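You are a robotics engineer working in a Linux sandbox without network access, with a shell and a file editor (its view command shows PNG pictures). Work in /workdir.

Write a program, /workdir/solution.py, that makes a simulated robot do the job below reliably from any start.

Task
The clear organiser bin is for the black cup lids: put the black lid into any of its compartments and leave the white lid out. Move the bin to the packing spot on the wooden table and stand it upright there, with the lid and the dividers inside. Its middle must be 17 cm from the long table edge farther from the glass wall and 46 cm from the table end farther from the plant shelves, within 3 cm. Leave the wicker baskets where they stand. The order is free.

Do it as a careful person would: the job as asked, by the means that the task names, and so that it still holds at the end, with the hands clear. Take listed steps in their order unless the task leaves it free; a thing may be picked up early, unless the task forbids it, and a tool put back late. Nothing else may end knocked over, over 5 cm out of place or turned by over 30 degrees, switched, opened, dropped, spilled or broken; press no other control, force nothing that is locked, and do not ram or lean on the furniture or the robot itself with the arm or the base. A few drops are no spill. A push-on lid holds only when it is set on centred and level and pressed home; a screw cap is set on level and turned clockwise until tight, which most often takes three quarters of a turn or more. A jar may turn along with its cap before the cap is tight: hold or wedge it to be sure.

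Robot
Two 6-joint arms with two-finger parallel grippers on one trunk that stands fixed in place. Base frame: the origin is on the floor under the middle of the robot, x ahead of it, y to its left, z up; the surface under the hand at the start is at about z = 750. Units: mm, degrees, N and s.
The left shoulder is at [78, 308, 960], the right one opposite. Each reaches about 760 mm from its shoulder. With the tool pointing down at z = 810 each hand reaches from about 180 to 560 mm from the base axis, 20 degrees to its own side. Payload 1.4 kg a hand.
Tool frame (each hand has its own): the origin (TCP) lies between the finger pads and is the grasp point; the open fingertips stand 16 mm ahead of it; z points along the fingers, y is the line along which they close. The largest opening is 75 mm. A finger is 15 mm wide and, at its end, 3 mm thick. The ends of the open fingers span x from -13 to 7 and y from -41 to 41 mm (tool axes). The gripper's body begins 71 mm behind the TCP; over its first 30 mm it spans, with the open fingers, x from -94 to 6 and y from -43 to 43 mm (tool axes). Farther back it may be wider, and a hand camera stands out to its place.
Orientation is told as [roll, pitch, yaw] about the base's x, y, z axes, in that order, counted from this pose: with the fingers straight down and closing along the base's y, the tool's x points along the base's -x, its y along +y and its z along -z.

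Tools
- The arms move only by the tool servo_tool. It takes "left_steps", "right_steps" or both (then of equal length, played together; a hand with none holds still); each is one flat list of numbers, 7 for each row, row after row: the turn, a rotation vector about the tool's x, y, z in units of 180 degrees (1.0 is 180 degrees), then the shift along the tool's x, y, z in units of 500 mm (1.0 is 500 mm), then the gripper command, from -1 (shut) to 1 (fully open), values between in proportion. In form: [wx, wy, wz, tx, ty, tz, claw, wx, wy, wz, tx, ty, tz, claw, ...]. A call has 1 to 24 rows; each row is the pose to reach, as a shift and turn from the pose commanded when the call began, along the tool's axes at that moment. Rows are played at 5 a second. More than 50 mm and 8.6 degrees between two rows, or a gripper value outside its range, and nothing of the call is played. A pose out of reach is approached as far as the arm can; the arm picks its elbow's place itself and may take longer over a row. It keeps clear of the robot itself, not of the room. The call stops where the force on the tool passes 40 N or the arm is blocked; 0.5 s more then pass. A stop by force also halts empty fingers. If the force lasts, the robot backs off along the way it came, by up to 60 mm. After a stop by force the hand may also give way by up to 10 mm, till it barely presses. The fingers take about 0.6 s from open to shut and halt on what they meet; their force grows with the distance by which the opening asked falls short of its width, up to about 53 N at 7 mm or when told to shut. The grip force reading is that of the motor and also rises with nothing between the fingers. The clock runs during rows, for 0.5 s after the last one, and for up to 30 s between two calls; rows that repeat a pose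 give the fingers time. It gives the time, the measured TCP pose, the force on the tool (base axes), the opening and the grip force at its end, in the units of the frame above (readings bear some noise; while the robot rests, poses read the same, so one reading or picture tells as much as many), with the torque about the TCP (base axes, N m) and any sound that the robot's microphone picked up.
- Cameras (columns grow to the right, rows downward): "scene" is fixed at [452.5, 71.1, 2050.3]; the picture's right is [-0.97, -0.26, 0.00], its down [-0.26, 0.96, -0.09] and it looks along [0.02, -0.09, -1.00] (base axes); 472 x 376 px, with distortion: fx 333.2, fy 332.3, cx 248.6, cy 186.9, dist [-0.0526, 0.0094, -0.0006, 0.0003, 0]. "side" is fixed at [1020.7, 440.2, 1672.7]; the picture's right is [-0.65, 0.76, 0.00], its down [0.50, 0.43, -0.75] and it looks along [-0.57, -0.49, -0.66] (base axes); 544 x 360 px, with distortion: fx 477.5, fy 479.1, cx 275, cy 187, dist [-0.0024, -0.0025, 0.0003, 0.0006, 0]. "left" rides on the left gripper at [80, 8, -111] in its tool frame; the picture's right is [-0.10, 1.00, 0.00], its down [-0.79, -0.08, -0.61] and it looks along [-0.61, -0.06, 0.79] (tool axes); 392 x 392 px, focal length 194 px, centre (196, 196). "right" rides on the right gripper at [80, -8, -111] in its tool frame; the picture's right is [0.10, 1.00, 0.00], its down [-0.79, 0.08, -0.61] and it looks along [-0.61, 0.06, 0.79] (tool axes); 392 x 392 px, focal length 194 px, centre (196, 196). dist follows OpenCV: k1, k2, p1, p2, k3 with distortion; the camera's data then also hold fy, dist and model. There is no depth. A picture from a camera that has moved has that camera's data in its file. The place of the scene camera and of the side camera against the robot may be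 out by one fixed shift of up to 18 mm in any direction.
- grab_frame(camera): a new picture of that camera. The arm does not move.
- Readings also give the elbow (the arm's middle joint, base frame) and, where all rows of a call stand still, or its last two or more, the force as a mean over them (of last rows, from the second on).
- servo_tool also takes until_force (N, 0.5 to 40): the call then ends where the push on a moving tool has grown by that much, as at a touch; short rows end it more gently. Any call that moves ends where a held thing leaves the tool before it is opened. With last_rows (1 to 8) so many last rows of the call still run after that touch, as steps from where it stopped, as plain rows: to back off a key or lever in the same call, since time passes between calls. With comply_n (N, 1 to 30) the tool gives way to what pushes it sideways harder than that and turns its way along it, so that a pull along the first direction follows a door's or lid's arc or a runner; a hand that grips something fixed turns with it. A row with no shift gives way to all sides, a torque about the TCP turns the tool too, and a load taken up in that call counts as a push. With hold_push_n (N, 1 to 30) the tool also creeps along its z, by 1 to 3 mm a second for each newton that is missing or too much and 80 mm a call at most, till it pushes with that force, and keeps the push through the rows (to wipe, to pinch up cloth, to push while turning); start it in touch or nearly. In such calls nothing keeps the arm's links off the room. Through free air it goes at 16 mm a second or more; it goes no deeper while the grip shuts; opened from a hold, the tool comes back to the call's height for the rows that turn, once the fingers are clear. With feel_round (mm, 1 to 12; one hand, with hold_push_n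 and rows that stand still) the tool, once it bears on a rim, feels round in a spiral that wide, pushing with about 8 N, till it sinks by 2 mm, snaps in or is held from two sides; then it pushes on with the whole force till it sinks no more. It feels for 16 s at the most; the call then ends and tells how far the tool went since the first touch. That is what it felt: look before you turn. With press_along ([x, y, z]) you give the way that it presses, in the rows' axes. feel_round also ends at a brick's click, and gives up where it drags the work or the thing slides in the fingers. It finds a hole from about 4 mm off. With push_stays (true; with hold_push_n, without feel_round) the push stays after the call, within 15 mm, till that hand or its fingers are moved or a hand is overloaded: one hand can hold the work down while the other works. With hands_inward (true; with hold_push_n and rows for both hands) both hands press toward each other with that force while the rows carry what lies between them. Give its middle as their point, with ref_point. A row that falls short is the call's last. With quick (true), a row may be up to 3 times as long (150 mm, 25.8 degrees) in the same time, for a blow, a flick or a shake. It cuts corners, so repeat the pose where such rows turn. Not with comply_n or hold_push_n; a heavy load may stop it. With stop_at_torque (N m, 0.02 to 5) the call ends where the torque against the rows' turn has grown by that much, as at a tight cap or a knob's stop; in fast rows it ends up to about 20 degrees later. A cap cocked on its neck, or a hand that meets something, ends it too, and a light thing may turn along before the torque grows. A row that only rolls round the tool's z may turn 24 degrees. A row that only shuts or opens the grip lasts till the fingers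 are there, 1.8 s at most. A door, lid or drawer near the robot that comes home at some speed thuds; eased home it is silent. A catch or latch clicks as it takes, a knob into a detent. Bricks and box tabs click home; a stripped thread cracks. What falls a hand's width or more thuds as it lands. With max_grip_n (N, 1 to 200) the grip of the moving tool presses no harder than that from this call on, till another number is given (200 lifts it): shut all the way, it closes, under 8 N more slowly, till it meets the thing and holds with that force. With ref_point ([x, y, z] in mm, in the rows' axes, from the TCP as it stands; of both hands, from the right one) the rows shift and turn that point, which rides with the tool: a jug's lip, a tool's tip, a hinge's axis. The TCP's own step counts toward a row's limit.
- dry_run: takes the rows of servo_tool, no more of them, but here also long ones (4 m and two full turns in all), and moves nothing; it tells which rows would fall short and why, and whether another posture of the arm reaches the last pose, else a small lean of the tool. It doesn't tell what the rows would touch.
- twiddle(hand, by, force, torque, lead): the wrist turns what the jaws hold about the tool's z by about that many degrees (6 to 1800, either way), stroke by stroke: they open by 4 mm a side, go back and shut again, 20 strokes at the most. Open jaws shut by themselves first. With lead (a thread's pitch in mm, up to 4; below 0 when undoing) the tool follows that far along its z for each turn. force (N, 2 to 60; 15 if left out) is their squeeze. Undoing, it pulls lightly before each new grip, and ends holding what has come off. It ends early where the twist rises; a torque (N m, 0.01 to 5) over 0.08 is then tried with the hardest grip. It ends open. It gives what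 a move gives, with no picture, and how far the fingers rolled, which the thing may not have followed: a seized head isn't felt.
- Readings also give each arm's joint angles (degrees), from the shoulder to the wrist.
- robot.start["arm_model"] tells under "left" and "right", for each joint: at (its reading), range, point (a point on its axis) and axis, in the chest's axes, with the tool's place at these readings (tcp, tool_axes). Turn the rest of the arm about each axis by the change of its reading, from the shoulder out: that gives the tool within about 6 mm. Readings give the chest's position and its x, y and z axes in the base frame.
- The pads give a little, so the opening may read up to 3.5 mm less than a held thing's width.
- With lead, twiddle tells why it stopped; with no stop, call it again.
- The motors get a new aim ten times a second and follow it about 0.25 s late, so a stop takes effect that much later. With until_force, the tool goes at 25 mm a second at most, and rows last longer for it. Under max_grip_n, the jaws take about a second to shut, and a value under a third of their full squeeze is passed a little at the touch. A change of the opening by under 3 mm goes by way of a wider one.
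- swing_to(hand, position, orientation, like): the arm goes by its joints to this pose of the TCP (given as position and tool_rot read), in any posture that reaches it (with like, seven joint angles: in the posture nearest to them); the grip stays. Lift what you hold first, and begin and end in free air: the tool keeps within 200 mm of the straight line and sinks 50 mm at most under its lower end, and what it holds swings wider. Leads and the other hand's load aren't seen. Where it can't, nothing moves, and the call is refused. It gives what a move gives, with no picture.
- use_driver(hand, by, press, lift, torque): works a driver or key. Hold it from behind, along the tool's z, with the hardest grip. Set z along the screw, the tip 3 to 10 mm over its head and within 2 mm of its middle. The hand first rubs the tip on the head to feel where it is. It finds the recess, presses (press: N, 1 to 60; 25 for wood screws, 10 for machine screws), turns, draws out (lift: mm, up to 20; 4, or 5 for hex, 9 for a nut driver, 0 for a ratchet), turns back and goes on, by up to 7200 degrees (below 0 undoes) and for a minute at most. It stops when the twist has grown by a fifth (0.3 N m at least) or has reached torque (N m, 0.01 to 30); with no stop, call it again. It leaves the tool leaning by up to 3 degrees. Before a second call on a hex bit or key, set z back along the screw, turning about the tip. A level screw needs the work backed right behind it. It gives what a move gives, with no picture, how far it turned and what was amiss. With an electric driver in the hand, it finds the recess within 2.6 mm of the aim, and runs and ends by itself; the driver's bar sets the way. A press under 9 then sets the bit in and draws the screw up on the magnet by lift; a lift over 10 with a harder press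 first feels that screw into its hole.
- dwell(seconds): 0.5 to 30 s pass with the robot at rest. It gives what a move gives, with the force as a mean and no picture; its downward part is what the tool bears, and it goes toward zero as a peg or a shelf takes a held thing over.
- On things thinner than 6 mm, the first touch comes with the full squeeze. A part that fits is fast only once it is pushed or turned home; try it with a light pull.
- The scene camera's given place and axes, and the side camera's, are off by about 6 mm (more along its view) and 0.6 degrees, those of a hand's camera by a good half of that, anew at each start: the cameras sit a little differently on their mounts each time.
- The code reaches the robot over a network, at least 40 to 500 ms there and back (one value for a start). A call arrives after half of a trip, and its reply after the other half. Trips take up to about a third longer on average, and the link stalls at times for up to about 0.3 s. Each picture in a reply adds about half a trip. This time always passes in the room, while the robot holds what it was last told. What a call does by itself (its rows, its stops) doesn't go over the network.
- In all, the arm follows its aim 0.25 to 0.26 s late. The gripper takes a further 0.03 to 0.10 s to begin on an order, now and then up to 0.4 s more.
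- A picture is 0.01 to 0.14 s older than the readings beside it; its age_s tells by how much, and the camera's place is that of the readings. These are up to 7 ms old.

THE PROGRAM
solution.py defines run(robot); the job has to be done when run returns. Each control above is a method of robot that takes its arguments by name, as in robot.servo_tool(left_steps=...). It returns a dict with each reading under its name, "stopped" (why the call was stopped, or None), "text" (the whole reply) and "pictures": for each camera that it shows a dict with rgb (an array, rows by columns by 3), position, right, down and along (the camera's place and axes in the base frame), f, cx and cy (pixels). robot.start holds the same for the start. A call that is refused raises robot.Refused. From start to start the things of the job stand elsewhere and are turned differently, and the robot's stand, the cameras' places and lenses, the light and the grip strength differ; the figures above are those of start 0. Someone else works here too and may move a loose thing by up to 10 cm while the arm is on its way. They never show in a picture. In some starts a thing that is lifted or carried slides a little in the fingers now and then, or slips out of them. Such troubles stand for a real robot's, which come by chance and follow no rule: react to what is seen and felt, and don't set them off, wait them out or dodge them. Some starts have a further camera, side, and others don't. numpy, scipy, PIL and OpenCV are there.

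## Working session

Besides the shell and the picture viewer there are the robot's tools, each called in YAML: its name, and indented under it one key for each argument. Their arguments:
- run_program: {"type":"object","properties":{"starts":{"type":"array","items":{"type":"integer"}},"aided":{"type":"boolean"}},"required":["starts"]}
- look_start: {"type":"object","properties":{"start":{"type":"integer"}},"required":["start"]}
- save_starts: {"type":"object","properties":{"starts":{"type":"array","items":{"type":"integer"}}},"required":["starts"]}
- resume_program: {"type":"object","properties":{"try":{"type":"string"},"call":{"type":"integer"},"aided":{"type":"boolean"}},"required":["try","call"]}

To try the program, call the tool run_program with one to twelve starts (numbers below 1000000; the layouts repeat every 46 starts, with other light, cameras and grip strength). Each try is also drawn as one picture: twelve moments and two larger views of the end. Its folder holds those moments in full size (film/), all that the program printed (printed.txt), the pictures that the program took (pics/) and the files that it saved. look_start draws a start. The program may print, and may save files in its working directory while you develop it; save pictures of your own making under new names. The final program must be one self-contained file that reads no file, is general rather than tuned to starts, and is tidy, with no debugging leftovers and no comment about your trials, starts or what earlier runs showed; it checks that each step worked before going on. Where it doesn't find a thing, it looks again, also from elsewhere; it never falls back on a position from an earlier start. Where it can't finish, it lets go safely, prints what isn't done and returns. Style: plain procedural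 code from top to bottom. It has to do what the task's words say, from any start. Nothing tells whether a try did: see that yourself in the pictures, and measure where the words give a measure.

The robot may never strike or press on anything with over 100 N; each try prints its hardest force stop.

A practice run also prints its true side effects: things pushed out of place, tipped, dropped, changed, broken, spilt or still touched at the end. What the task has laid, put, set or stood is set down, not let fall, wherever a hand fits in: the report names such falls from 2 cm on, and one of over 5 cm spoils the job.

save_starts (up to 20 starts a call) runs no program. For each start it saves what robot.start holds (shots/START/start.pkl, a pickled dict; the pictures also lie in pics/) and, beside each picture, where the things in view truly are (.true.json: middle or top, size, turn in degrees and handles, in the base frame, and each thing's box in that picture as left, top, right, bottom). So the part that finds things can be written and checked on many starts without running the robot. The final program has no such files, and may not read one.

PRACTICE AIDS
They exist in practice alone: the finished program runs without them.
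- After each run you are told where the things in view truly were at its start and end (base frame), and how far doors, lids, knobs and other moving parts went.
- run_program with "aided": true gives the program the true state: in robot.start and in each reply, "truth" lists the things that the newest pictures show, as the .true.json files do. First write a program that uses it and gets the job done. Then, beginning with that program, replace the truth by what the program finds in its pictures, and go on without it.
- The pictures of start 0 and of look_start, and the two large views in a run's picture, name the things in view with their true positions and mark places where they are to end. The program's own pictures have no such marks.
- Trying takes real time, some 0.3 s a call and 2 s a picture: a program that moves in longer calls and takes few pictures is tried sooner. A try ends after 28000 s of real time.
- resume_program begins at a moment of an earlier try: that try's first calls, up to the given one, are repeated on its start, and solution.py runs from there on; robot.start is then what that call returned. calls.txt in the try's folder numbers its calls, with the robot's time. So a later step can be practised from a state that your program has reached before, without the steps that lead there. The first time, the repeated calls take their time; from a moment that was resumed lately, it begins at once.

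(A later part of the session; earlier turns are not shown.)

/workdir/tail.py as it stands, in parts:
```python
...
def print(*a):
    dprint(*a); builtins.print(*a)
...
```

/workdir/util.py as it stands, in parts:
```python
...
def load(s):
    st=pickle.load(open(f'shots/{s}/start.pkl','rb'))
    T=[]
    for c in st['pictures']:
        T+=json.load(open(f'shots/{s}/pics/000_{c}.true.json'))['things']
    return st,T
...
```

```bash
cd /workdir && sed -n 800,1300p main.py; cat tail.py; cat mk.sh lg.sh
```

```text
def lid_sag(bot):
    """By how much the held lid hangs below the line of the fingers: the more it does, the farther they shut."""
    angles = np.arange(40, -1, -1)
    widths = LID_HEIGHT * np.cos(np.radians(angles)) - (LID_RADIUS - LID_PROFILE[-1][0]) * np.sin(np.radians(angles))
    return np.interp(bot.reading['left_opening'] + 0.7, widths, angles)


def lid_side_offset(bot, picture):
    """How far the held lid lies to the side of the fingers, from where its outline ends in the hand's picture."""
    position, axes = tool_pose(bot, 'left')
    angles = np.linspace(0, 2 * np.pi, 72, endpoint=False)
    ring = LID_RADIUS * np.c_[np.cos(angles), 0 * angles, 1 + np.sin(angles)] @ turn([lid_sag(bot), 0, 0]).T
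    offsets, upwards = np.arange(-20, 21), np.outer([1, 2, 3, 4], [0, -1])
    pixels = np.array([project(picture, position + (ring + [offset, -6, -GRIP_DEPTH]) @ axes.T) for offset in offsets])
    ends = pixels[np.arange(len(offsets)), pixels[..., 1].argmin(1), None]
    image = lid_shade(picture)
    contrast = np.nanmean(sample(image, ends + upwards) - sample(image, ends - upwards), 1)
    return offsets[np.argmax(contrast - 0.005 * np.abs(offsets))]


def leaning_pose(stand, lean, depth=GRIP_DEPTH, opening=LID_HEIGHT):
    """The hand's pose when the lid stands on its far edge at `stand` and leans on the lower finger, `depth` behind the TCP."""
    rim = 2 * LID_RADIUS * turn([0, lean, 0]) @ [-1, 0, 0]
    return pose_at(stand, rim + tool_axes(0, RELEASE_PITCH, 90) @ [0, opening / 2, depth], 0, RELEASE_PITCH, 90)


def lay_lid_down(bot, stand):
    """Stands the lid on its far edge, loosens the grip, and lowers the near edge till it slides off the finger."""
    lean = RELEASE_PITCH + lid_sag(bot)
    move(bot, 'left', raised(leaning_pose(stand, lean), 15), 15)
    check_lid_held(bot)
    lean = RELEASE_PITCH + lid_sag(bot)
    move(bot, 'left', raised(leaning_pose(stand, lean), -5), 5)
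    set_fingers(bot, 'left', 30)
    arc = [leaning_pose(stand, lean + share * (38 - lean), GRIP_DEPTH - share ** 2 * (GRIP_DEPTH + FINGERTIP), 30)
           for share in np.arange(1, 13) / 12]
    play(bot, 'left', [led(bot, 'left', pose) for pose in arc])
    move(bot, 'left', backed(arc[-1], 20), 5)
    move(bot, 'left', raised(backed(arc[-1], 35), 50), 20)


def stand_in_bin(box, compartment, azimuth, offset=0.0):
    """Where the lid's far edge is to meet the floor of a front compartment, for a lid held `offset` to the side."""
    point = np.array([-62, compartment, BIN_FLOOR]) + yawed(azimuth) @ [34, -offset, 0]
    return np.r_[to_base(box, point), box[3:5], box[5] + azimuth]


def put_lid_in_bin(bot, box):
    """Carries the lid over the bin and lays it down in a front compartment."""
    rise(bot, 'left', 1020)
    for compartment, azimuth in [(c, a) for c in (122, 0) for a in (0, -15, -30, 15, -45)]:
        stand = stand_in_bin(box, compartment, azimuth)
        poses = [raised(leaning_pose(stand, RELEASE_PITCH), height) for height in (190, 95, -15)]
        if reachable(bot, 'left', poses + [leaning_pose(stand, 85), backed(leaning_pose(stand, 38, -FINGERTIP), 35)], 6):
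            break
    else:
        raise Setback('the left hand cannot reach into the bin')
    swing(bot, 'left', poses[0])
    check_lid_held(bot)
    seen = bin_from_hand(bot, 'left', box)
    move(bot, 'left', raised(leaning_pose(stand_in_bin(seen, compartment, azimuth), RELEASE_PITCH + lid_sag(bot)), 95), 25)
    check_lid_held(bot)
    picture = look(bot, 'left')
    lay_lid_down(bot, stand_in_bin(follow_bin(picture, seen), compartment, azimuth, lid_side_offset(bot, picture)))


# ---------------------------------------------------------------- the job

def run(robot):
    bot = connect(robot)
    calibrate_on_fingers(bot, robot.start['pictures']['left'])
    table = survey(bot)
    spot = np.r_[to_base(table, SPOT), table[3:]]
    for _ in range(8):
        try:
            for hand in SIDES:
                park(bot, hand)
            picture = look(bot, 'scene')
            box = find_bin(picture, np.r_[to_base(table, [300, 420, 0]), table[3:]], 380, 32, (4, 0.3))
            if box is None:
                raise Setback('the bin is not in view')
            if np.linalg.norm(box[:2] - spot[:2]) > 12:
                slide_bin(bot, box, spot)
                continue
            if not holds_lid(bot):
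                lid = find_lid(picture, table, [TABLE_Z, TABLE_Z + COVER_HEIGHT], 0.6)
                if lid is None:
                    raise Setback('the black lid is not in view')
                if np.all(np.abs(to_local(box, lid[:3])[:2]) < [115, 185]):
                    print('Done: the bin stands on its spot with the black lid in it.')
                    return
                pick_up_lid(bot, table, np.r_[lid[:2], TABLE_Z + COVER_HEIGHT, lid[3:]])
            put_lid_in_bin(bot, box)
        except (Setback, robot.Refused) as setback:
            print('Setback:', setback)
            if bot.opening['right'] == 0:
                let_go_of_bin(bot)
    print('Not done.')


# ======== development wrapper ========
import pickle, time, sys
np.set_printoptions(linewidth=220, suppress=True, precision=1)
import builtins
_log = open('log.txt', 'w', buffering=1)
def dprint(*a): builtins.print(*a, file=_log)
D = SimpleNamespace(n=0, truth={}, bot=None, depth=0)
class Spy:
    def __init__(s, r): s.r = r; s.start = r.start; s.Refused = r.Refused; s.note(r.start)
    def note(s, rep):
        for t in rep.get('truth', []):
            k = t['name']
            if k == 'cup lid':
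                if 'white' not in D.truth and t['centre'][2] < 800 or 'white' in D.truth and np.linalg.norm(np.array(t['centre']) - D.truth['white']['centre']) < 3: k = 'white'
                else: k = 'black'
            if k in ('black', 'clear organiser bin', 'large basket lid', 'large lidded basket'):
                o = D.truth.get(k)
                if o is None or np.linalg.norm(np.array(o['centre']) - t['centre']) > 1.5 or abs(o['tilt'] - t['tilt']) > 1: dprint('      TRUE', k, t['centre'], 'yaw', t['yaw'], 'tilt', t['tilt'], t.get('foot_top_z'))
                else: continue
            D.truth[k] = t
    def servo_tool(s, **kw):
        rep = s.r.servo_tool(**kw); D.n += 1; h = 'left' if 'left_steps' in kw else 'right'
        dprint('%3d' % D.n, '%.0fs' % rep['time'], sys._getframe(2).f_code.co_name, h, len(kw[h + '_steps']) // 7, 'p', rep[h + '_position'], 'F', rep[h + '_wrist_force'], 'open', rep[h + '_opening'], rep[h + '_grasp_force'], 'q', np.round(np.array(rep[h + '_joint angles'])[JOINTS]).astype(int), rep['stopped'] or '', rep.get('sound') or '')
        return rep
    def grab_frame(s, camera):
        rep = s.r.grab_frame(camera=camera); D.n += 1; s.note(rep); D.rep = rep
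        return rep
    def dry_run(s, **kw):
        rep = s.r.dry_run(**kw); D.n += 1
        if 'short' in rep['text']: dprint('%3d' % D.n, 'dry', sys._getframe(2).f_code.co_name, rep['text'][:150])
        return rep
    def swing_to(s, **kw):
        rep = s.r.swing_to(**kw); D.n += 1; dprint('%3d' % D.n, 'swing_to', kw['hand'], np.array(rep[kw['hand'] + '_position']) - kw['position'])
        return rep
    def __getattr__(s, k): return getattr(s.r, k)
def _wrap(name, show):
    f = globals()[name]
    def g(*a, **k):
        r = f(*a, **k); show(r, a); return r
    globals()[name] = g
def _look(r, a):
    bot = a[0]; pickle.dump(dict(pic=r, cam=a[1], reading={k: v for k, v in bot.reading.items() if k != 'pictures'}, truth=dict(D.truth), mount={h: dict(m, rgb=np.zeros((392, 392, 0))) for h, m in bot.mount.items()}, shift=bot.camera_shift), open('g%03d_%s.pkl' % (D.n, a[1]), 'wb'))
def _say(name): return lambda r, a: dprint('    %d' % D.n, name, r)
def _moved(r, a):
    p = tool_pose(a[0], a[1]); dprint('        err', p[0] - a[2][0], turn_vector(p[1] @ a[2][1].T))
def _cal(r, a): dprint('    shift', a[0].camera_shift['left'], round(a[0].finger_match, 2))
_wrap('look', _look); _wrap('move', _moved); _wrap('swing', _moved); _wrap('calibrate_on_fingers', _cal)
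for _n in ('fit_bin', 'clear_of_robot', 'fit_lid', 'find_lid', 'find_cover_edge', 'find_near_edge', 'find_right_end', 'survey', 'choose_grip', 'lid_side_offset', 'lid_sag', 'stand_in_bin'): _wrap(_n, _say(_n))
def print(*a):
    dprint(*a); builtins.print(*a)
_run = run
def run(robot):
    _run(Spy(robot))
#!/bin/bash
cat main.py tail.py "$@" > solution.py
#!/bin/bash
# lg.sh run from to : log lines between call numbers
awk -v a=$2 -v b=$3 '{ if ($1 ~ /^[0-9]+$/) n=$1; if (n>=a && n<=b) print }' runs/$1/log.txt | grep -v "shift" | sed -e 's/np.float64//g' -e 's/  */ /g' -e 's/\([0-9]\.[0-9]\)[0-9]*/\1/g' | awk '/^ err/{printf " %s",$0;next}{printf "\n%s",$0}' | cut -c1-210; echo
```

View /workdir/start0/pics/000_side.png

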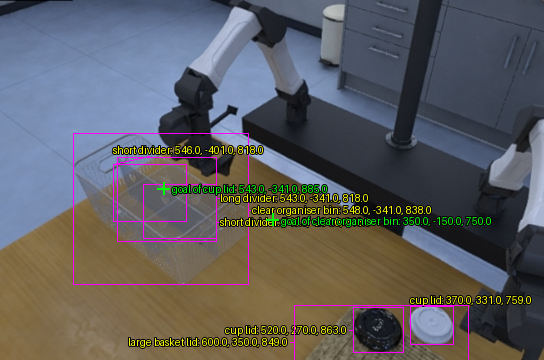

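```bash
cd /workdir && ls runs runs/016* | head -120; cat resume.py e1.py util.py showg.py; python - <<'E'
import pickle
s=pickle.load(open('shots/0/start.pkl','rb'))
import numpy as np
np.set_printoptions(precision=1,suppress=True,linewidth=200)
for h in ('left','right'):
    m=s['arm_model'][h]
    for k in m: print(h,k,np.array(m[k]).tolist())
E
```

```text
runs:
002_start1
004_start0
005_start0
006_start2
006_start6
007_start13
007_start24
007_start7
008_start12
008_start3
008_start34
008_start9
009_start12
009_start29
009_start3
009_start9
010_start12
010_start29
010_start3
010_start9
011_start3
012_start3
013_start12
014_start0
014_start1
014_start12
014_start29
014_start3
014_start9
015_start29
016_start0
016_start1
016_start12
016_start29
016_start3
016_start32
016_start6
016_start9
017_start12
018_start6
019_start6

runs/016_start0:
calls.txt
film
film.png
g005_scene.pkl
g010_scene.pkl
g011_scene.pkl
g012_scene.pkl
g015_right.pkl
g017_right.pkl
g020_scene.pkl
g023_scene.pkl
g026_scene.pkl
g034_scene.pkl
g037_left.pkl
g040_left.pkl
g042_left.pkl
g044_left.pkl
g046_left.pkl
g048_left.pkl
g053_left.pkl
g056_left.pkl
g058_left.pkl
g060_left.pkl
g062_left.pkl
g070_left.pkl
g072_left.pkl
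g083_scene.pkl
log.txt
pics
printed.txt
solution.py

runs/016_start1:
calls.txt
film
film.png
g005_scene.pkl
g010_scene.pkl
g011_scene.pkl
g012_scene.pkl
g015_right.pkl
g017_right.pkl
g020_scene.pkl
g023_scene.pkl
g026_scene.pkl
g034_scene.pkl
g037_left.pkl
g040_left.pkl
g042_left.pkl
g044_left.pkl
g046_left.pkl
g048_left.pkl
g053_left.pkl
g056_left.pkl
g058_left.pkl
g060_left.pkl
g062_left.pkl
g070_left.pkl
g072_left.pkl
g084_scene.pkl
log.txt
pics
printed.txt
solution.py

runs/016_start12:
calls.txt
film
film.png
g005_scene.pkl
g010_scene.pkl
g011_scene.pkl
g012_scene.pkl
g015_right.pkl
g017_right.pkl
g020_scene.pkl

def resumed(robot, start, table=None):
    spy = Spy(robot); st = pickle.load(open('/workdir/shots/%d/start.pkl' % start, 'rb')); spy.start = st
    bot = connect(spy); calibrate_on_fingers(bot, st['pictures']['left'])
    bot.reading = robot.dwell(seconds=0.5)
    for h in SIDES: bot.aim[h] = tool_pose(bot, h); bot.opening[h] = FULL_OPENING if bot.reading[h + '_opening'] > 70 else bot.reading[h + '_opening']
    return bot
def resync(bot, hand, pose):
    like = np.insert(solve_arm(bot, hand, pose)[0], 2, 0)
    bot.reading = bot.robot.swing_to(hand=hand, position=pose[0].tolist(), orientation=Rotation.from_matrix(pose[1] @ TOOL_DOWN).as_euler('xyz', degrees=True).tolist(), like=like.tolist())
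    bot.aim[hand] = pose; D.n += 1
    p = tool_pose(bot, hand); dprint('resync err', p[0] - pose[0], turn_vector(p[1] @ pose[1].T), bot.reading['text'][:300])

def run(robot):
    bot = connect(Spy(robot))
    for h in SIDES: rise(bot, h)
    for roll, op in ((0, 20), (90, 20), (-90, 30)):
        swing(bot, 'left', (np.array([380., 110, 1085]), tool_axes(0, 88, roll)), op)
        if roll == 0:
            poses = [(np.array([x, -110., z]), tool_axes(az, p, 0)) for p in (-15, -5, 5, 15) for az in (80, 70, 60) for x in (370, 330) for z in (1030, 1070)]
            swing(bot, 'right', first_reachable(bot, 'right', poses, 'x'))
        look(bot, 'right')
import json,pickle,os,cv2,numpy as np
def load(s):
    st=pickle.load(open(f'shots/{s}/start.pkl','rb'))
    T=[]
    for c in st['pictures']:
        T+=json.load(open(f'shots/{s}/pics/000_{c}.true.json'))['things']
    return st,T
def get(T,name,black=True):
    for t in T:
        if t['name']==name:
            if name=='cup lid' and (t['centre'][2]>800)!=black: continue
            return t
def project(p,P):
    d=np.asarray(P,float)-p['position']
    z=d@p['along']; z=np.where(z>1,z,np.nan)
    x=d@p['right']/z; y=d@p['down']/z
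    if 'dist' in p:
        k1,k2,p1,p2,k3=p['dist']; r2=x*x+y*y
        g=1+k1*r2+k2*r2**2+k3*r2**3
        x,y=x*g+2*p1*x*y+p2*(r2+2*x*x), y*g+p1*(r2+2*y*y)+2*p2*x*y
    return np.stack([p['cx']+p['f']*x,p['cy']+p.get('fy',p['f'])*y],-1)
def tframe(T):
    b=get(T,'cup lid'); a=np.radians(b['yaw']+90)
    ex=np.array([np.cos(a),np.sin(a),0]); ey=np.array([-np.sin(a),np.cos(a),0])
    o=np.array([*b['centre'][:2],0])-340*ex-880*ey
    return o,ex,ey
def ortho(p,o,ex,ey,z,xr,yr,res):
    xs=np.arange(xr[1],xr[0],-res); ys=np.arange(yr[1],yr[0],-res)
    P=o+xs[:,None,None]*ex+ys[None,:,None]*ey+np.array([0,0,z])
    uv=np.nan_to_num(project(p,P),nan=-9).astype(np.float32)
    return cv2.remap(p['rgb'],uv[...,0],uv[...,1],cv2.INTER_CUBIC)
def mont(ims,n,fn):
    H=max(i.shape[0] for i in ims);W=max(i.shape[1] for i in ims)
    ims=[cv2.copyMakeBorder(i,0,H-i.shape[0],0,W-i.shape[1],0) for i in ims]
    while len(ims)%n: ims.append(np.zeros_like(ims[0]))
    cv2.imwrite(fn,np.vstack([np.hstack(ims[i:i+n]) for i in range(0,len(ims),n)])[...,::-1])
import sys,glob
from util import *
sc=float(sys.argv[1]); n=int(sys.argv[2]); ims=[]
for pat in sys.argv[3:]:
    for f in sorted(glob.glob('runs/'+pat+'.pkl')):
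        im=pickle.load(open(f,'rb'))['pic']['rgb']; im=np.uint8(255*(im/255.)**0.8)
        im=cv2.resize(im,None,fx=sc,fy=sc,interpolation=cv2.INTER_CUBIC)
        cv2.putText(im,f[5:-4],(5,18),0,0.5,(255,255,0),1); ims.append(im)
mont(ims,n,'v/a.png'); print(len(ims))
left at [-22.88, 30.18, 0.0, 87.46, 61.73, 90.47, -22.63]
left range [[-148.0, 173.0], [-88.0, 118.0], [0.0, 0.0], [2.0, 175.0], [-88.0, 88.0], [2.0, 178.0], [-118.0, 118.0]]
left point [[60.0, 300.0, -40.9], [78.4, 307.8, 0.0], [78.4, 307.8, 0.0], [200.7, 359.4, 228.2], [426.3, 454.6, 167.7], [463.4, 470.3, 94.1], [427.3, 455.3, 58.4]]
left axis [[0.0, 0.0, -1.0], [-0.3888, 0.9213, 0.0], [0.0, 0.0, 0.0], [-0.3888, 0.9213, 0.0], [-0.3888, 0.9213, 0.0], [0.9213, 0.3888, 0.011], [-0.0069, -0.0119, 0.9999]]
left slides [False, False, False, False, False, False, False]
left tcp [384.2, 456.7, -72.9]
left tool_axes [[-1.0, -0.0043, -0.007], [-0.0044, 0.9999, 0.0118], [0.0069, 0.0119, -0.9999]]
right at [0.29, 26.83, 0.0, 93.26, 59.83, 90.36, -0.29]
right range [[-148.0, 173.0], [-88.0, 118.0], [0.0, 0.0], [2.0, 175.0], [-88.0, 88.0], [2.0, 178.0], [-118.0, 118.0]]
right point [[60.0, -300.0, -40.9], [80.0, -299.9, 0.0], [80.0, -299.9, 0.0], [199.2, -299.3, 235.6], [441.2, -298.0, 164.7], [480.8, -297.8, 90.7], [441.4, -298.3, 55.4]]
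right axis [[0.0, 0.0, 1.0], [-0.0051, 1.0, 0.0], [0.0, 0.0, 0.0], [-0.0051, 1.0, 0.0], [-0.0051, 1.0, 0.0], [-1.0, -0.0051, -0.0014], [0.0014, -0.0063, -1.0]]
right slides [False, False, False, False, False, False, False]
right tcp [397.6, -299.5, -75.7]
right tool_axes [[-0.9999, -0.0102, -0.0014], [-0.0102, 0.9999, -0.0063], [0.0014, -0.0063, -1.0]]
```

```bash
cd /workdir && ls runs/019_start6 && python showg.py 1.6 3 '019_start6/g0*right' && cat runs/019_start6/log.txt | tail -20
```

```text
calls.txt
film
film.png
g008_right.pkl
g010_right.pkl
log.txt
pics
printed.txt
solution.py
2
      TRUE black [248.0, 558.0, 863.0] yaw -45.0 tilt 0 [853.0, 872.0]
      TRUE clear organiser bin [510.0, 74.0, 838.0] yaw -45.0 tilt 0 [750.0, 926.0]
      TRUE large basket lid [247.0, 672.0, 849.0] yaw -45.0 tilt 0 [845.0, 853.0]
      TRUE large lidded basket [247.0, 672.0, 797.0] yaw -45.0 tilt 0 [750.0, 845.0]
  2 2s move left 5 p [199.3, 620.2, 998.4] F [1.6, 1.4, -0.7] open 74.9 0.1 q [-60  21  75  83  90 -60]  
        err [ 0.5 -2.7 -1.6] [-0.2  0.1  0.1]
  4 4s move right 5 p [397.3, -299.4, 999.9] F [7.5, -0.8, 2.1] open 75.0 0.1 q [ 0 15 82 73 91  0]  
        err [-0.1  0.7 -0.1] [-0.   0.3 -0. ]
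  5 11s swing left 21 p [490.0, 51.2, 1122.5] F [5.6, -3.6, 2.0] open 20.0 0.0 q [28 38 24 78 91 28]  
        err [110.  -58.8  37.5] [-17.7 -33.3  -0.2]
  7 16s swing right 17 p [374.1, -112.4, 1068.6] F [5.8, -1.3, -1.1] open 75.0 0.1 q [ 10  -7 157 -82  43  17]  
        err [ 4.1 -2.4 -1.4] [ 0.1  0.5 -0.6]
  9 21s swing left 13 p [475.6, 38.8, 1142.2] F [-6.7, 6.5, -10.4] open 20.0 0.0 q [ 37  36  26  80  91 -53]  
        err [ 95.6 -71.2  57.2] [-22.4 -29.8   0.3]
 11 26s swing left 24 p [513.7, 5.0, 874.6] F [-0.3, -0.2, -7.4] open 24.6 0.1 q [33 66 27 69 91  6] stopped in row 12 (left hand): the force on the tool passed its limit at 40 N (the readings are from after the stop); the commanded pose is now the measured one 
```

View /workdir/v/a.png

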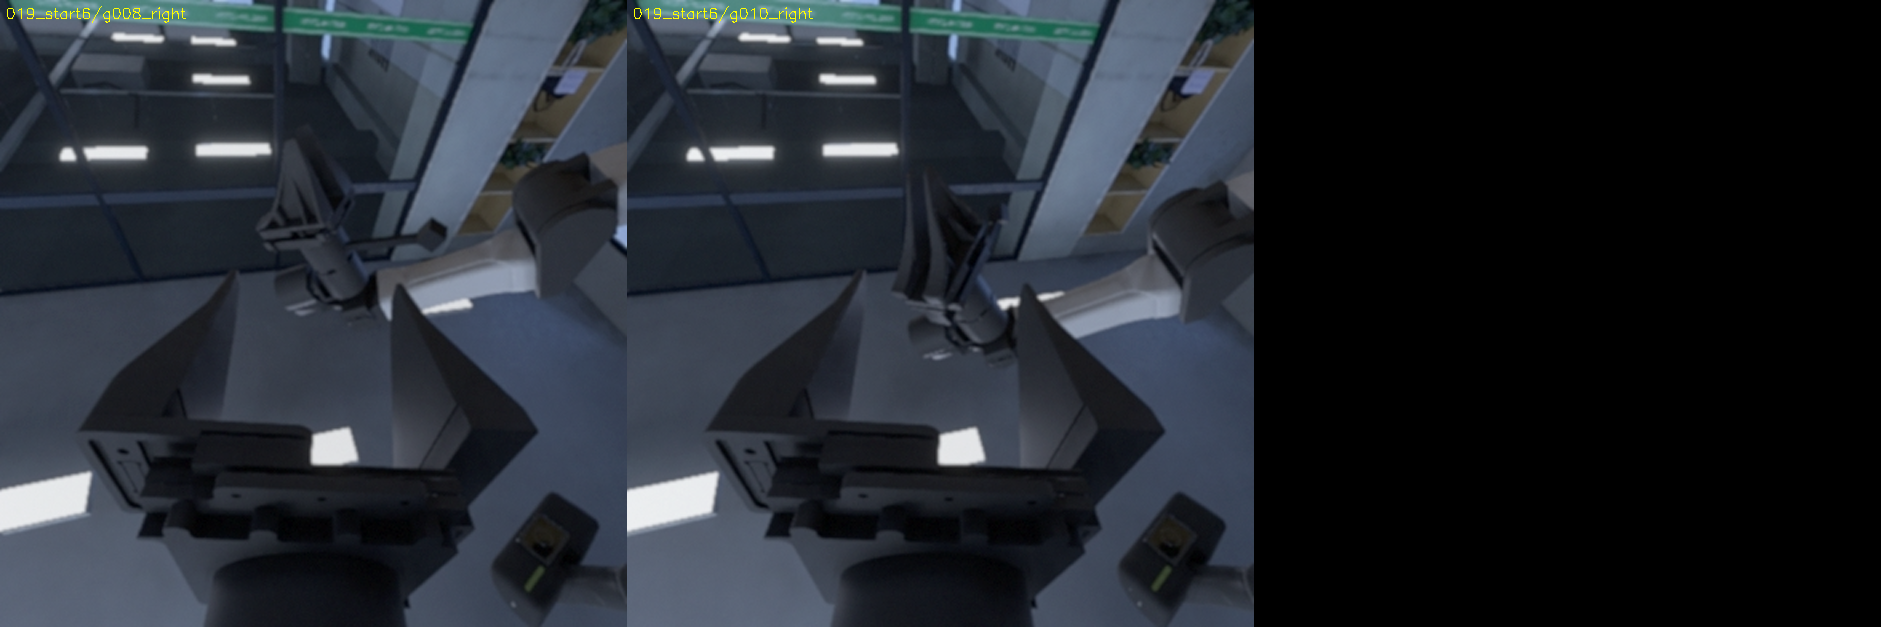

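```bash
cd /workdir && for s in 0 1 3 6 9 12 29 32; do echo "== $s"; grep -A40 "choose_grip" runs/016_start$s/log.txt | grep -E "choose_grip|open" | awk '{ if ($2=="choose_grip") print; else { for(i=1;i<=NF;i++) if($i=="open") printf "%s:%s:%s/%s ", $1,$3,$(i+1),$(i+2) } } END {print ""}' ; done; ./lg.sh 016_start12 56 90
```

```text
== 0
    54 choose_grip namespace(azimuth=0, pitch=20, inset=np.float64(27.0))
55:swing:75.3/0.0 57:move:75.3/0.1 59:move:75.3/0.1 61:move:75.3/0.0 63:pinch_lid:28.2/0.0 64:set_fingers:18.3/30.5 65:move:18.0/28.7 67:move:18.0/28.1 69:swing:18.0/28.8 71:move:18.0/28.2 73:move:17.9/28.3 
== 1
    54 choose_grip namespace(azimuth=30, pitch=25, inset=np.float64(28.0))
55:swing:75.0/0.1 57:move:75.0/0.1 59:move:75.0/0.1 61:move:75.0/0.0 63:pinch_lid:27.9/0.1 64:set_fingers:17.9/26.4 65:move:17.8/27.9 67:move:17.8/27.3 69:swing:17.8/27.5 71:move:17.8/28.2 73:move:17.8/27.4 
== 3
    57 choose_grip namespace(azimuth=0, pitch=20, inset=np.float64(27.0))
58:swing:75.3/0.2 60:move:75.3/0.0 62:move:75.3/0.0 64:move:75.3/0.1 66:pinch_lid:27.7/0.0 67:set_fingers:17.8/30.0 68:move:17.8/30.7 70:move:17.8/30.0 72:swing:17.7/29.8 74:move:17.7/29.8 76:move:17.7/29.7 
== 6
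    82 choose_grip namespace(azimuth=30, pitch=25, inset=np.float64(30.0))
83:swing:74.8/0.1 86:move:74.8/0.0 87:swing:74.8/0.1 91:swing:74.8/0.1     93 choose_grip namespace(azimuth=30, pitch=25, inset=np.float64(29.0))
94:swing:74.8/0.0 96:move:74.8/0.1 98:move:74.8/0.0 100:move:74.8/0.1 102:pinch_lid:28.2/0.0 103:set_fingers:17.5/26.9 104:move:17.9/26.2 106:move:17.9/25.9 108:swing:17.8/27.3 110:move:17.1/26.6 113:move:16.8/25.5 114:swing:16.7/27.1 115:swing:16.7/27.6 
== 9
    54 choose_grip namespace(azimuth=30, pitch=35, inset=np.float64(26.0))
55:swing:74.9/0.0 57:move:74.9/0.0 59:move:74.9/0.1 61:move:74.9/0.0 63:pinch_lid:27.8/0.2 64:set_fingers:17.3/28.7 65:move:16.0/29.8 67:move:13.2/32.0 72:swing:13.2/32.0 74:move:13.2/31.7 
== 12
    51 choose_grip namespace(azimuth=0, pitch=20, inset=np.float64(23.0))
52:swing:74.7/0.0 54:move:74.7/0.0 56:move:74.7/0.0 58:move:74.7/0.0 60:pinch_lid:28.1/0.0 61:set_fingers:17.9/26.7 62:move:17.6/25.6 64:move:17.6/26.2 66:swing:12.9/27.6 68:swing:12.0/27.0 69:swing:12.0/27.9 73:swing:12.0/27.5 74:swing:12.0/27.1 
== 29
    57 choose_grip namespace(azimuth=45, pitch=35, inset=np.float64(33.65685424949238))
58:swing:74.9/0.0 60:move:74.9/0.0 62:move:74.9/0.0 64:move:74.9/0.1 66:pinch_lid:28.1/0.0 67:set_fingers:18.3/29.7 68:move:18.0/29.2 70:move:18.0/29.2 74:swing:18.0/29.2 76:move:17.8/29.2 
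== 32
    52 choose_grip namespace(azimuth=15, pitch=35, inset=np.float64(26.070552360820166))
53:swing:75.0/0.0 55:move:75.0/0.1 57:move:75.0/0.1 59:move:75.0/0.0 61:pinch_lid:28.3/0.0 62:set_fingers:18.2/27.7 63:move:17.1/26.8 65:move:17.1/26.6 67:swing:17.1/27.5 69:move:17.1/27.4 71:move:17.1/27.3 

 56 71s move left 5 p [482.8, 220.1, 875.4] F [-4.9, 0.8, 2.8] open 74.7 0.0 q [ 25 25 146 -58 114 -81]   err [0.7 0.4 1.7] [-0.1 -0.2 0.2]
 57 fit_lid [518.4 222.5 842.5 1.5 1.9 0.2]
 58 72s move left 4 p [493.8, 220.1, 872.0] F [-2.3, 0.7, 1.3] open 74.7 0.0 q [ 24 27 144 -57 113 -82]   err [-0.3 -0.6 1.7] [-0. -0.2 0.2]
 59 fit_lid [518.6 221.1 842.8 1.5 2. 0.2]
 60 75s pinch_lid left 10 p [494.5, 219.5, 881.1] F [-0.7, -0.7, -4.9] open 28.1 0.0 q [ 24 25 143 -54 113 -82] 
 61 77s set_fingers left 4 p [496.5, 218.6, 884.7] F [0.4, -0.6, -1.2] open 17.9 26.7 q [ 24 25 143 -55 113 -82] 
 62 79s move left 5 p [495.9, 218.8, 933.3] F [0.2, -0.3, -3.1] open 17.6 25.6 q [ 24 13 141 -41 113 -82]   err [-0.6 0.2 -1.4] [-0.1 0.1 -0.2]
 64 80s move left 4 p [497.6, 217.9, 1017.7] F [-2.2, 0.6, -3.5] open 17.6 26.2 q [ 24 0 132 -18 113 -82]   err [ 1.7 -0.9 -2.3] [ 0.1 0.1 -0.1]
 64 stand_in_bin [309.1 -59.9 758.8 -0. 0.1 -0.1]
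 66 83s swing left 11 p [266.6, -57.3, 1022.6] F [-0.7, 8.9, -3.6] open 12.9 27.6 q [ 75 30 64 75 124 -19]   err [-2.4 2.5 2.5] [-0.3 0.3 -0.3]
 TRUE black [263.0, -63.0, 987.0] yaw -83.0 tilt 79 [936.0, 1037.0]
 67 fit_bin None
Setback: the left hand does not see the bin
 68 89s swing left 24 p [193.8, 580.5, 1016.6] F [2.8, 3.8, 3.1] open 12.0 27.0 q [-63 5 90 70 93 -1] 
 69 90s swing left 2 p [136.9, 591.3, 1018.9] F [2.2, 5.8, 4.3] open 12.0 27.9 q [-75 3 92 70 90 0]   err [-0.3 1.2 -1.1] [-0.1 0.3 -0.2]
 70 swing_to left [-0.6 1.4 -1.1]
 TRUE black [153.0, 603.0, 986.0] yaw 86.0 tilt 121 [928.0, 1044.0]
 71 fit_bin [ 336.9 -182. 754.7 -0. 0.1 -0.1]
 71 stand_in_bin [309.2 -59.9 758.7 -0. 0.1 -0.1]
 73 100s swing left 24 p [329.1, -3.1, 1020.2] F [-1.6, 3.4, -3.9] open 12.0 27.5 q [ 62 28 67 73 121 -18] 
 74 100s swing left 2 p [268.2, -58.2, 1020.5] F [1.5, -6.0, 2.9] open 12.0 27.1 q [ 74 30 64 74 124 -19]   err [-0.8 1.6 0.4] [-0.6 0.3 0.2]
 TRUE black [264.0, -70.0, 981.0] yaw -86.0 tilt 84 [925.0, 1037.0]
 75 fit_bin None
Setback: the left hand does not see the bin
 76 107s swing left 24 p [190.8, 582.4, 1017.0] F [2.5, 3.3, 2.0] open 11.4 27.8 q [-63 5 90 70 93 -2] 
 77 108s swing left 2 p [138.2, 594.3, 1018.4] F [1.6, 3.7, 2.6] open 11.4 27.5 q [-75 4 92 70 90 0]   err [ 1. 4.2 -1.6] [-0.1 0.3 -0.2]
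 78 swing_to left [ 0.4 2.2 -0.9]
 TRUE black [156.0, 606.0, 987.0] yaw 87.0 tilt 123 [928.0, 1045.0]
 79 fit_bin [ 336.9 -181.9 754.8 -0. 0.1 -0.1]
 79 stand_in_bin [309.1 -59.8 758.9 -0. 0.1 -0.1]
 81 117s swing left 24 p [327.5, -3.2, 1020.6] F [-1.7, 4.5, -0.7] open 11.4 27.3 q [ 62 28 67 74 121 -17] 
 82 118s swing left 2 p [264.2, -59.4, 1022.2] F [-0.1, 3.2, -2.2] open 11.4 27.4 q [ 75 31 63 75 124 -18]   err [-4.7 0.4 1.9] [-0.5 0.7 0.2]
 TRUE black [259.0, -73.0, 982.0] yaw -87.0 tilt 87 [924.0, 1039.0]
 83 fit_bin [ 347.6 -177.8 742.7 1.6 3.1 -1.2]
 83 stand_in_bin [322.4 -55.4 751.5 1.6 3.1 -1.2]
 83 lid_sag 29.3
 84 120s move left 5 p [330.6, -58.1, 936.1] F [-2.4, 6.4, -0.1] open 11.4 27.3 q [ 66 35 75 55 120 -29]   err [-0.4 -0.1 1.5] [-0.3 -0.3 0.1]
 TRUE black [326.0, -69.0, 896.0] yaw -88.0 tilt 89 [840.0, 952.0]
 85 fit_bin [ 349.9 -181.3 745.9 1.1 3.4 -1.4]
 85 lid_sag 29.3
 85 lid_side_offset -6
 85 stand_in_bin [325.3 -52.8 753.9 1.1 3.4 -1.4]
 85 lid_sag 29.3
 86 122s move left 6 p [334.7, -54.7, 858.1] F [-1.0, -0.9, 1.7] open 11.4 27.1 q [ 65 39 87 39 120 -30]   err [ 0.4 -0.1 1.1] [-0. -0.2 -0. ]
 86 lid_sag 29.3
 87 123s move left 4 p [334.6, -58.2, 847.4] F [0.2, 0.0, 5.5] open 11.4 27.8 q [ 66 40 88 36 120 -30]   err [ 0.3 -3.6 10.4] [-0.7 -0.4 -0.1]
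 88 125s set_fingers left 4 p [336.2, -59.1, 849.2] F [-0.3, -1.2, 5.4] open 30.1 0.0 q [ 65 40 88 36 120 -30] 
 89 128s lay_lid_down left 12 p [257.9, -51.9, 834.1] F [1.4, -5.8, -0.2] open 30.1 0.1 q [ 75 37 96 38 121 -20] 
 90 130s move left 5 p [249.7, -50.2, 851.2] F [1.3, -1.0, -1.8] open 30.2 0.1 q [ 76 35 95 42 121 -18]   err [ 1.1 2.6 -2.9] [ 0.7 0.3 -0.1]
```

```bash
cd /workdir && for f in e2 e3 e4 e5; do echo "=== $f"; cat $f.py | cut -c1-220 | head -60; done; ls -la runs/00[2-7]*/printed.txt; cat runs/002_start1/printed.txt | head -50
```

```text
=== e2
def black(r):
    return [t for t in truth('cup lid', r) if abs(t['centre'][1] - 331) > 3 or t['centre'][2] > 765][0]
def look(x0):
    r = grab('left'); o = fit_lid(r['pictures']['left'], x0)
    try: t = black(r); print('   lid', np.round(o[0], 1), o[1:3], 'true', t['centre'], t['tilt'])
    except IndexError: print('   lid', np.round(o[0], 1), o[1:3])
    return o[0]
def exact(h, p, R, **kw):
    move(h, p, R, say=False, **kw); move(h, p, R, **kw)
def run(robot):
    init(robot)
    move('left', [384, 457, 960], tool(0, 80))
    L = np.array([524, 266, 850, 0, 0.])
    for pitch, hh, off, push, F in [(60, 9.5, 24, 6, 10), (60, 2, 34, 8, 10), (80, 9.5, 24, 6, 10), (40, 6, 30, 8, 10)]:
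        print('TRIAL', pitch, hh, off, push, F)
        R = tool(0, pitch)
        low = R @ [6, 0, 16]; far = R @ [-4, 0, 16]
        def at(L, off, hh): return np.array([L[0] - off - far[0], L[1], L[2] + hh - low[2]])
        move('left', at(L, off + 10, hh + 45), R, grip=1)
        t = black(grab('side'))['centre']
        L = look([t[0] + 4, t[1] - 4, t[2] - 12, 0, 0])
        exact('left', at(L, off + 8, hh + 15), R)
        L = look(L)
        exact('left', at(L, off + 4, hh), R, speed=8)
        exact('left', at(L, off - push, hh), R, speed=4)
        look(L)
        p, Rc = pose('left')
        move('left', p, Rc, grip=-1, hold=5, max_grip_n=F)
        look(L)
        move('left', p + [0, 0, 30], Rc, speed=10)
        look(L + [0, 0, 30, 0, 0]); print(black(grab('side')))
        move('left', p + [0, 0, 2], Rc, speed=10)
        move('left', pose('left')[0], Rc, grip=1, hold=3)
        move('left', p + [-10, 0, 40], Rc)
=== e3
def run(robot):
    init(robot); rng = np.random.default_rng(1); log = []
    for h, sgn in (('left', 1), ('right', -1)):
        m = robot.start['arm_model'][h]
        C = list(pose(h)); qc = np.array(m['at'])[J]
        def goq(q, hold=0):
            nonlocal qc
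            n = int(max(1, np.ceil(np.abs(q - qc).max() / 4))); flat = []
            for k in list(range(1, n + 1)) + [n] * hold:
                p, R = fk(m, qc + (q - qc) * k / n)[:2]
                flat += [*(Rot.from_matrix(C[1].T @ R).as_rotvec() / np.pi), *(C[1].T @ (p - C[0]) / 500), 1]
            r = robot.servo_tool(**{h + '_steps': [float(x) for x in flat]}); C[:] = p, R; qc = q.copy()
            log.append((h, q.copy(), np.array(r[h + '_joint angles'])[J], p, R, r))
            if r['stopped']: print(r['stopped'])
        for p, R in [([330, sgn * 330, 960], tool(0, 60)), ([420, sgn * 280, 1000], tool(0, 25, 90)), ([480, sgn * 200, 1030], tool(-15 * sgn, 55, 60))]:
            q0, e, mg = ik(m, np.array(p, float), R, qc); print(e, mg)
            goq(q0)
            for i in range(16):
                goq(q0 + rng.normal(0, 1, 6) * [1, 1, 1, 1.5, 2, 2] * (1.5 if i < 9 else 0.6), hold=3 * (i % 4 == 3))
            r = robot.dwell(seconds=3); log.append((h, qc.copy(), np.array(r[h + '_joint angles'])[J], C[0], C[1], r))
    pickle.dump((robot.start['arm_model'], log), open('log.pkl', 'wb'))
=== e4
def black():
    ts = [t for t in truth('cup lid') if np.linalg.norm(np.array(t['centre']) - S.white) > 3]
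    return ts[0] if ts else None
def look(x0):
    p = grab('left'); x, g, s = fit_lid(p, x0, hand_mask(p, *pose('left'), S.r['left_opening']))
    t = black(); print('   lid', x.round(1), g.sum(), s.sum(), 'true', t and (t['centre'], t['tilt']))
    return x
def run(robot):
    init(robot); S.last = robot.start; h = 'left'
    lids = [np.array(t['centre']) for t in truth('cup lid')]
    S.white = min(lids, key=lambda c: c[2]); c = max(lids, key=lambda c: c[2])
    B = np.array(truth('clear organiser bin')[0]['centre'])
    x, g, s = fit_fingers(robot.start['pictures'][h], *pose(h), 1); S.shift[h] = x; print(x, g.mean())
    pitch, pp = {550: (25, 60), 538: (35, 75), 555: (48, 68)}[int(B[0])]
    print('PITCH', pitch, pp)
    p, R = pose('right'); move('right', [300, -400, 1000], tool(-15, 80))
    L = np.array([c[0], c[1], 853, 0, 0.])
    def at(L, r, dz=0, w=22):
        R = turn([L[3], L[4], 0]); T = tool(0, pitch, 90); z = T[:, 2]; n = np.cross(z, [0, 1, 0])
        tip = np.array([-46.7 + r, 0, -max(r, 0) * np.tan(np.radians(pitch)) + dz])
        return L[:3] + R @ (tip - 16 * z + w / 2 * n + 1 * T[:, 0]), R @ T
    p, R = at(L, -35, 20)
    move(h, pose(h)[0] + [0, 0, 40], pose(h)[1])
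    move(h, p + [0, 0, 30], R, grip=0.5)
    move(h, p, R)
    L = look(L)
    exact(h, *at(L, -8, -5), speed=15)
    L = look(L)
    exact(h, *at(L, 13), speed=6)
    look(L); grab('side')
    grip(h, 0, hold=5, max_grip_n=20)
    look(L); grab('side')
    p, R = pose(h)
    move(h, p + [-5, 0, 50], R, speed=10)
    grab(h); grab('side'); print(black())
    T = tool(0, pp, 90); z = T[:, 2]
    foot = np.array([B[0] - 5 - 118 + 94 * np.cos(np.radians(pp)) + 35, B[1] + 120, 754])
    p = foot - 94 * z
    move(h, pose(h)[0] + [0, 0, 80], pose(h)[1])
    move(h, p + [-20, 0, 180], tool(-15, min(pp, 60), 90))
    grab(h); grab('side'); print(black())
    move(h, p + [0, 0, 110], T)
    exact(h, p + [0, 0, 20], T, speed=15)
    grab(h); grab('side'); print(black())
    exact(h, p + [0, 0, 5], T, speed=5)
    grab(h); grab('side'); print(black())
    grip(h, 36, hold=4)
    grab(h); grab('side'); print(black())
    move(h, pose(h)[0] - 30 * z, T, speed=6)
    grab(h); grab('side'); print(black())
    move(h, p + [-40, 0, 150], T)
    grab(h); grab('side'); print(black())
=== e5
def binpose():
    t = truth('clear organiser bin')[0]; return np.array(t['centre']), t['yaw'] + 90, t['tilt']
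def run(robot):
    init(robot); S.last = robot.start
    B, az, _ = binpose(); A = Rz(az); ex, ey = A[:, 0], A[:, 1]
    c = max([np.array(t['centre']) for t in truth('cup lid')], key=lambda c: c[2])
    o = c * [1, 1, 0] - 340 * ex - 880 * ey
    for h in ('left', 'right'):
        p, R = pose(h); move(h, [p[0], p[1], 1000], tool(0, 80))
    for h, s in (('left', 1), ('right', -1)):
        a = az + 75 * s
        travel(h, Rz(a) @ [300, 0, 1020] + [60, 300 * s, 0], tool(a, 75))
    grab('scene'); grab('side'); grab('left'); grab('right')
    h = 'right'
    by = (B - o) @ ey
    for x, y, z, pitch, g in ((60, by * .6, 1120, 65, -1), (60, by * .6, 1120, 65, 1), (100, by * .6, 1200, 55, 1)):
        travel(h, o + A @ [x, y, z], tool(az, pitch), g)
        grab(h)
    G = o + 170 * ex + 460 * ey; B0 = B * [1, 1, 0]
    best = []
    for roll in (90, -90):
        for off in (0, -110, 110):
            r = [ik(S.M[h], cc - 120 * ex + off * ey + [0, 0, z], tool(az, 84, roll), joints(h), 80) for cc in (B0, G) for z in (840, 930)]
            best.append((min(mg if e < 1 else -1 for q, e, mg in r) - abs(off) * .1, roll, off))
    print(best); _, roll, off = max(best); T = tool(az, 84, roll)
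    w = B0 - 120 * ex + off * ey
    travel(h, w + [0, 0, 980], tool(az, 75, roll), 0.6); grab(h)
    move(h, w + [0, 0, 920], T); grab(h)
    move(h, w + [0, 0, 838], T, speed=15); grab(h); grab('side'); print(binpose())
    grip(h, 0, hold=5, max_grip_n=200); grab(h); grab('side'); print(binpose())
    p, R = pose(h)
    for k in (.33, .66, 1):
        move(h, p + (G - B0) * k, R, speed=15); grab('scene'); print(binpose(), G)
    grab(h); grab('side')
    grip(h, 40); grab('side'); print(binpose())
    move(h, pose(h)[0] + [0, 0, 110], T); grab(h); print(binpose())
    travel(h, o + A @ [60, 300, 1120], tool(az, 65), 1); grab(h)
    a = az - 75
    travel(h, Rz(a) @ [300, 0, 1020] + [60, -300, 0], tool(a, 75))
    grab('scene'); print(binpose(), G)
-rw-r--r-- 1 agent agent 3216 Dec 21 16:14 runs/004_start0/printed.txt
-rw-r--r-- 1 agent agent 8229 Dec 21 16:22 runs/005_start0/printed.txt
-rw-r--r-- 1 agent agent  236 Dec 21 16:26 runs/006_start2/printed.txt
-rw-r--r-- 1 agent agent  232 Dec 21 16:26 runs/006_start6/printed.txt
-rw-r--r-- 1 agent agent 4232 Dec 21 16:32 runs/007_start13/printed.txt
-rw-r--r-- 1 agent agent 4854 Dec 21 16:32 runs/007_start24/printed.txt
-rw-r--r-- 1 agent agent 4108 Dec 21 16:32 runs/007_start7/printed.txtcat: runs/002_start1/printed.txt: No such file or directory
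```

```bash
cd /workdir && cat shots/0/pics/000_scene.true.json | python -m json.tool | tr -d ' \n' | cut -c1-3500; echo; python showg.py 1.6 3 '016_start0/g0[45][0238]_left'
```

```text
{"time_s":0.0,"things":[{"name":"cuplid","centre":[520.0,270.0,863.0],"size":[94.0,93.0,19.0],"yaw":-90.0,"tilt":0,"foot_top_z":[853.0,872.0],"box":[202,252,229,278]},{"name":"clearorganiserbin","centre":[548.0,-341.0,838.0],"size":[395.0,250.0,176.0],"yaw":-90.0,"tilt":0,"foot_top_z":[750.0,926.0],"handles":[[555.0,-145.0,910.0],[555.0,-537.0,910.0]],"box":[205,34,296,159]},{"name":"woodentable","top":[620.0,100.0,750.0],"size":[1360.0,800.0],"yaw":-90.0},{"name":"longdivider","centre":[543.0,-341.0,818.0],"size":[378.0,3.0,128.0],"yaw":-90.0,"tilt":0,"foot_top_z":[754.0,882.0],"box":[241,50,267,147]},{"name":"shortdivider","centre":[546.0,-281.0,818.0],"size":[236.0,3.0,128.0],"yaw":0.0,"tilt":0,"foot_top_z":[754.0,882.0],"box":[217,104,277,130]},{"name":"cuplid","centre":[370.0,331.0,759.0],"size":[94.0,93.0,19.0],"yaw":-90.0,"tilt":0,"foot_top_z":[750.0,769.0],"box":[240,274,264,299]},{"name":"shortdivider","centre":[546.0,-401.0,818.0],"size":[236.0,3.0,128.0],"yaw":0.0,"tilt":0,"foot_top_z":[754.0,882.0],"box":[226,73,271,94]},{"name":"largebasketlid","centre":[600.0,350.0,849.0],"size":[300.0,220.0,8.0],"yaw":-90.0,"tilt":0,"foot_top_z":[845.0,853.0],"box":[148,233,228,329]},{"name":"largeliddedbasket","centre":[600.0,350.0,797.0],"size":[300.0,220.0,95.0],"yaw":-90.0,"tilt":0,"foot_top_z":[750.0,845.0],"box":[170,232,229,324]}]}

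5
```

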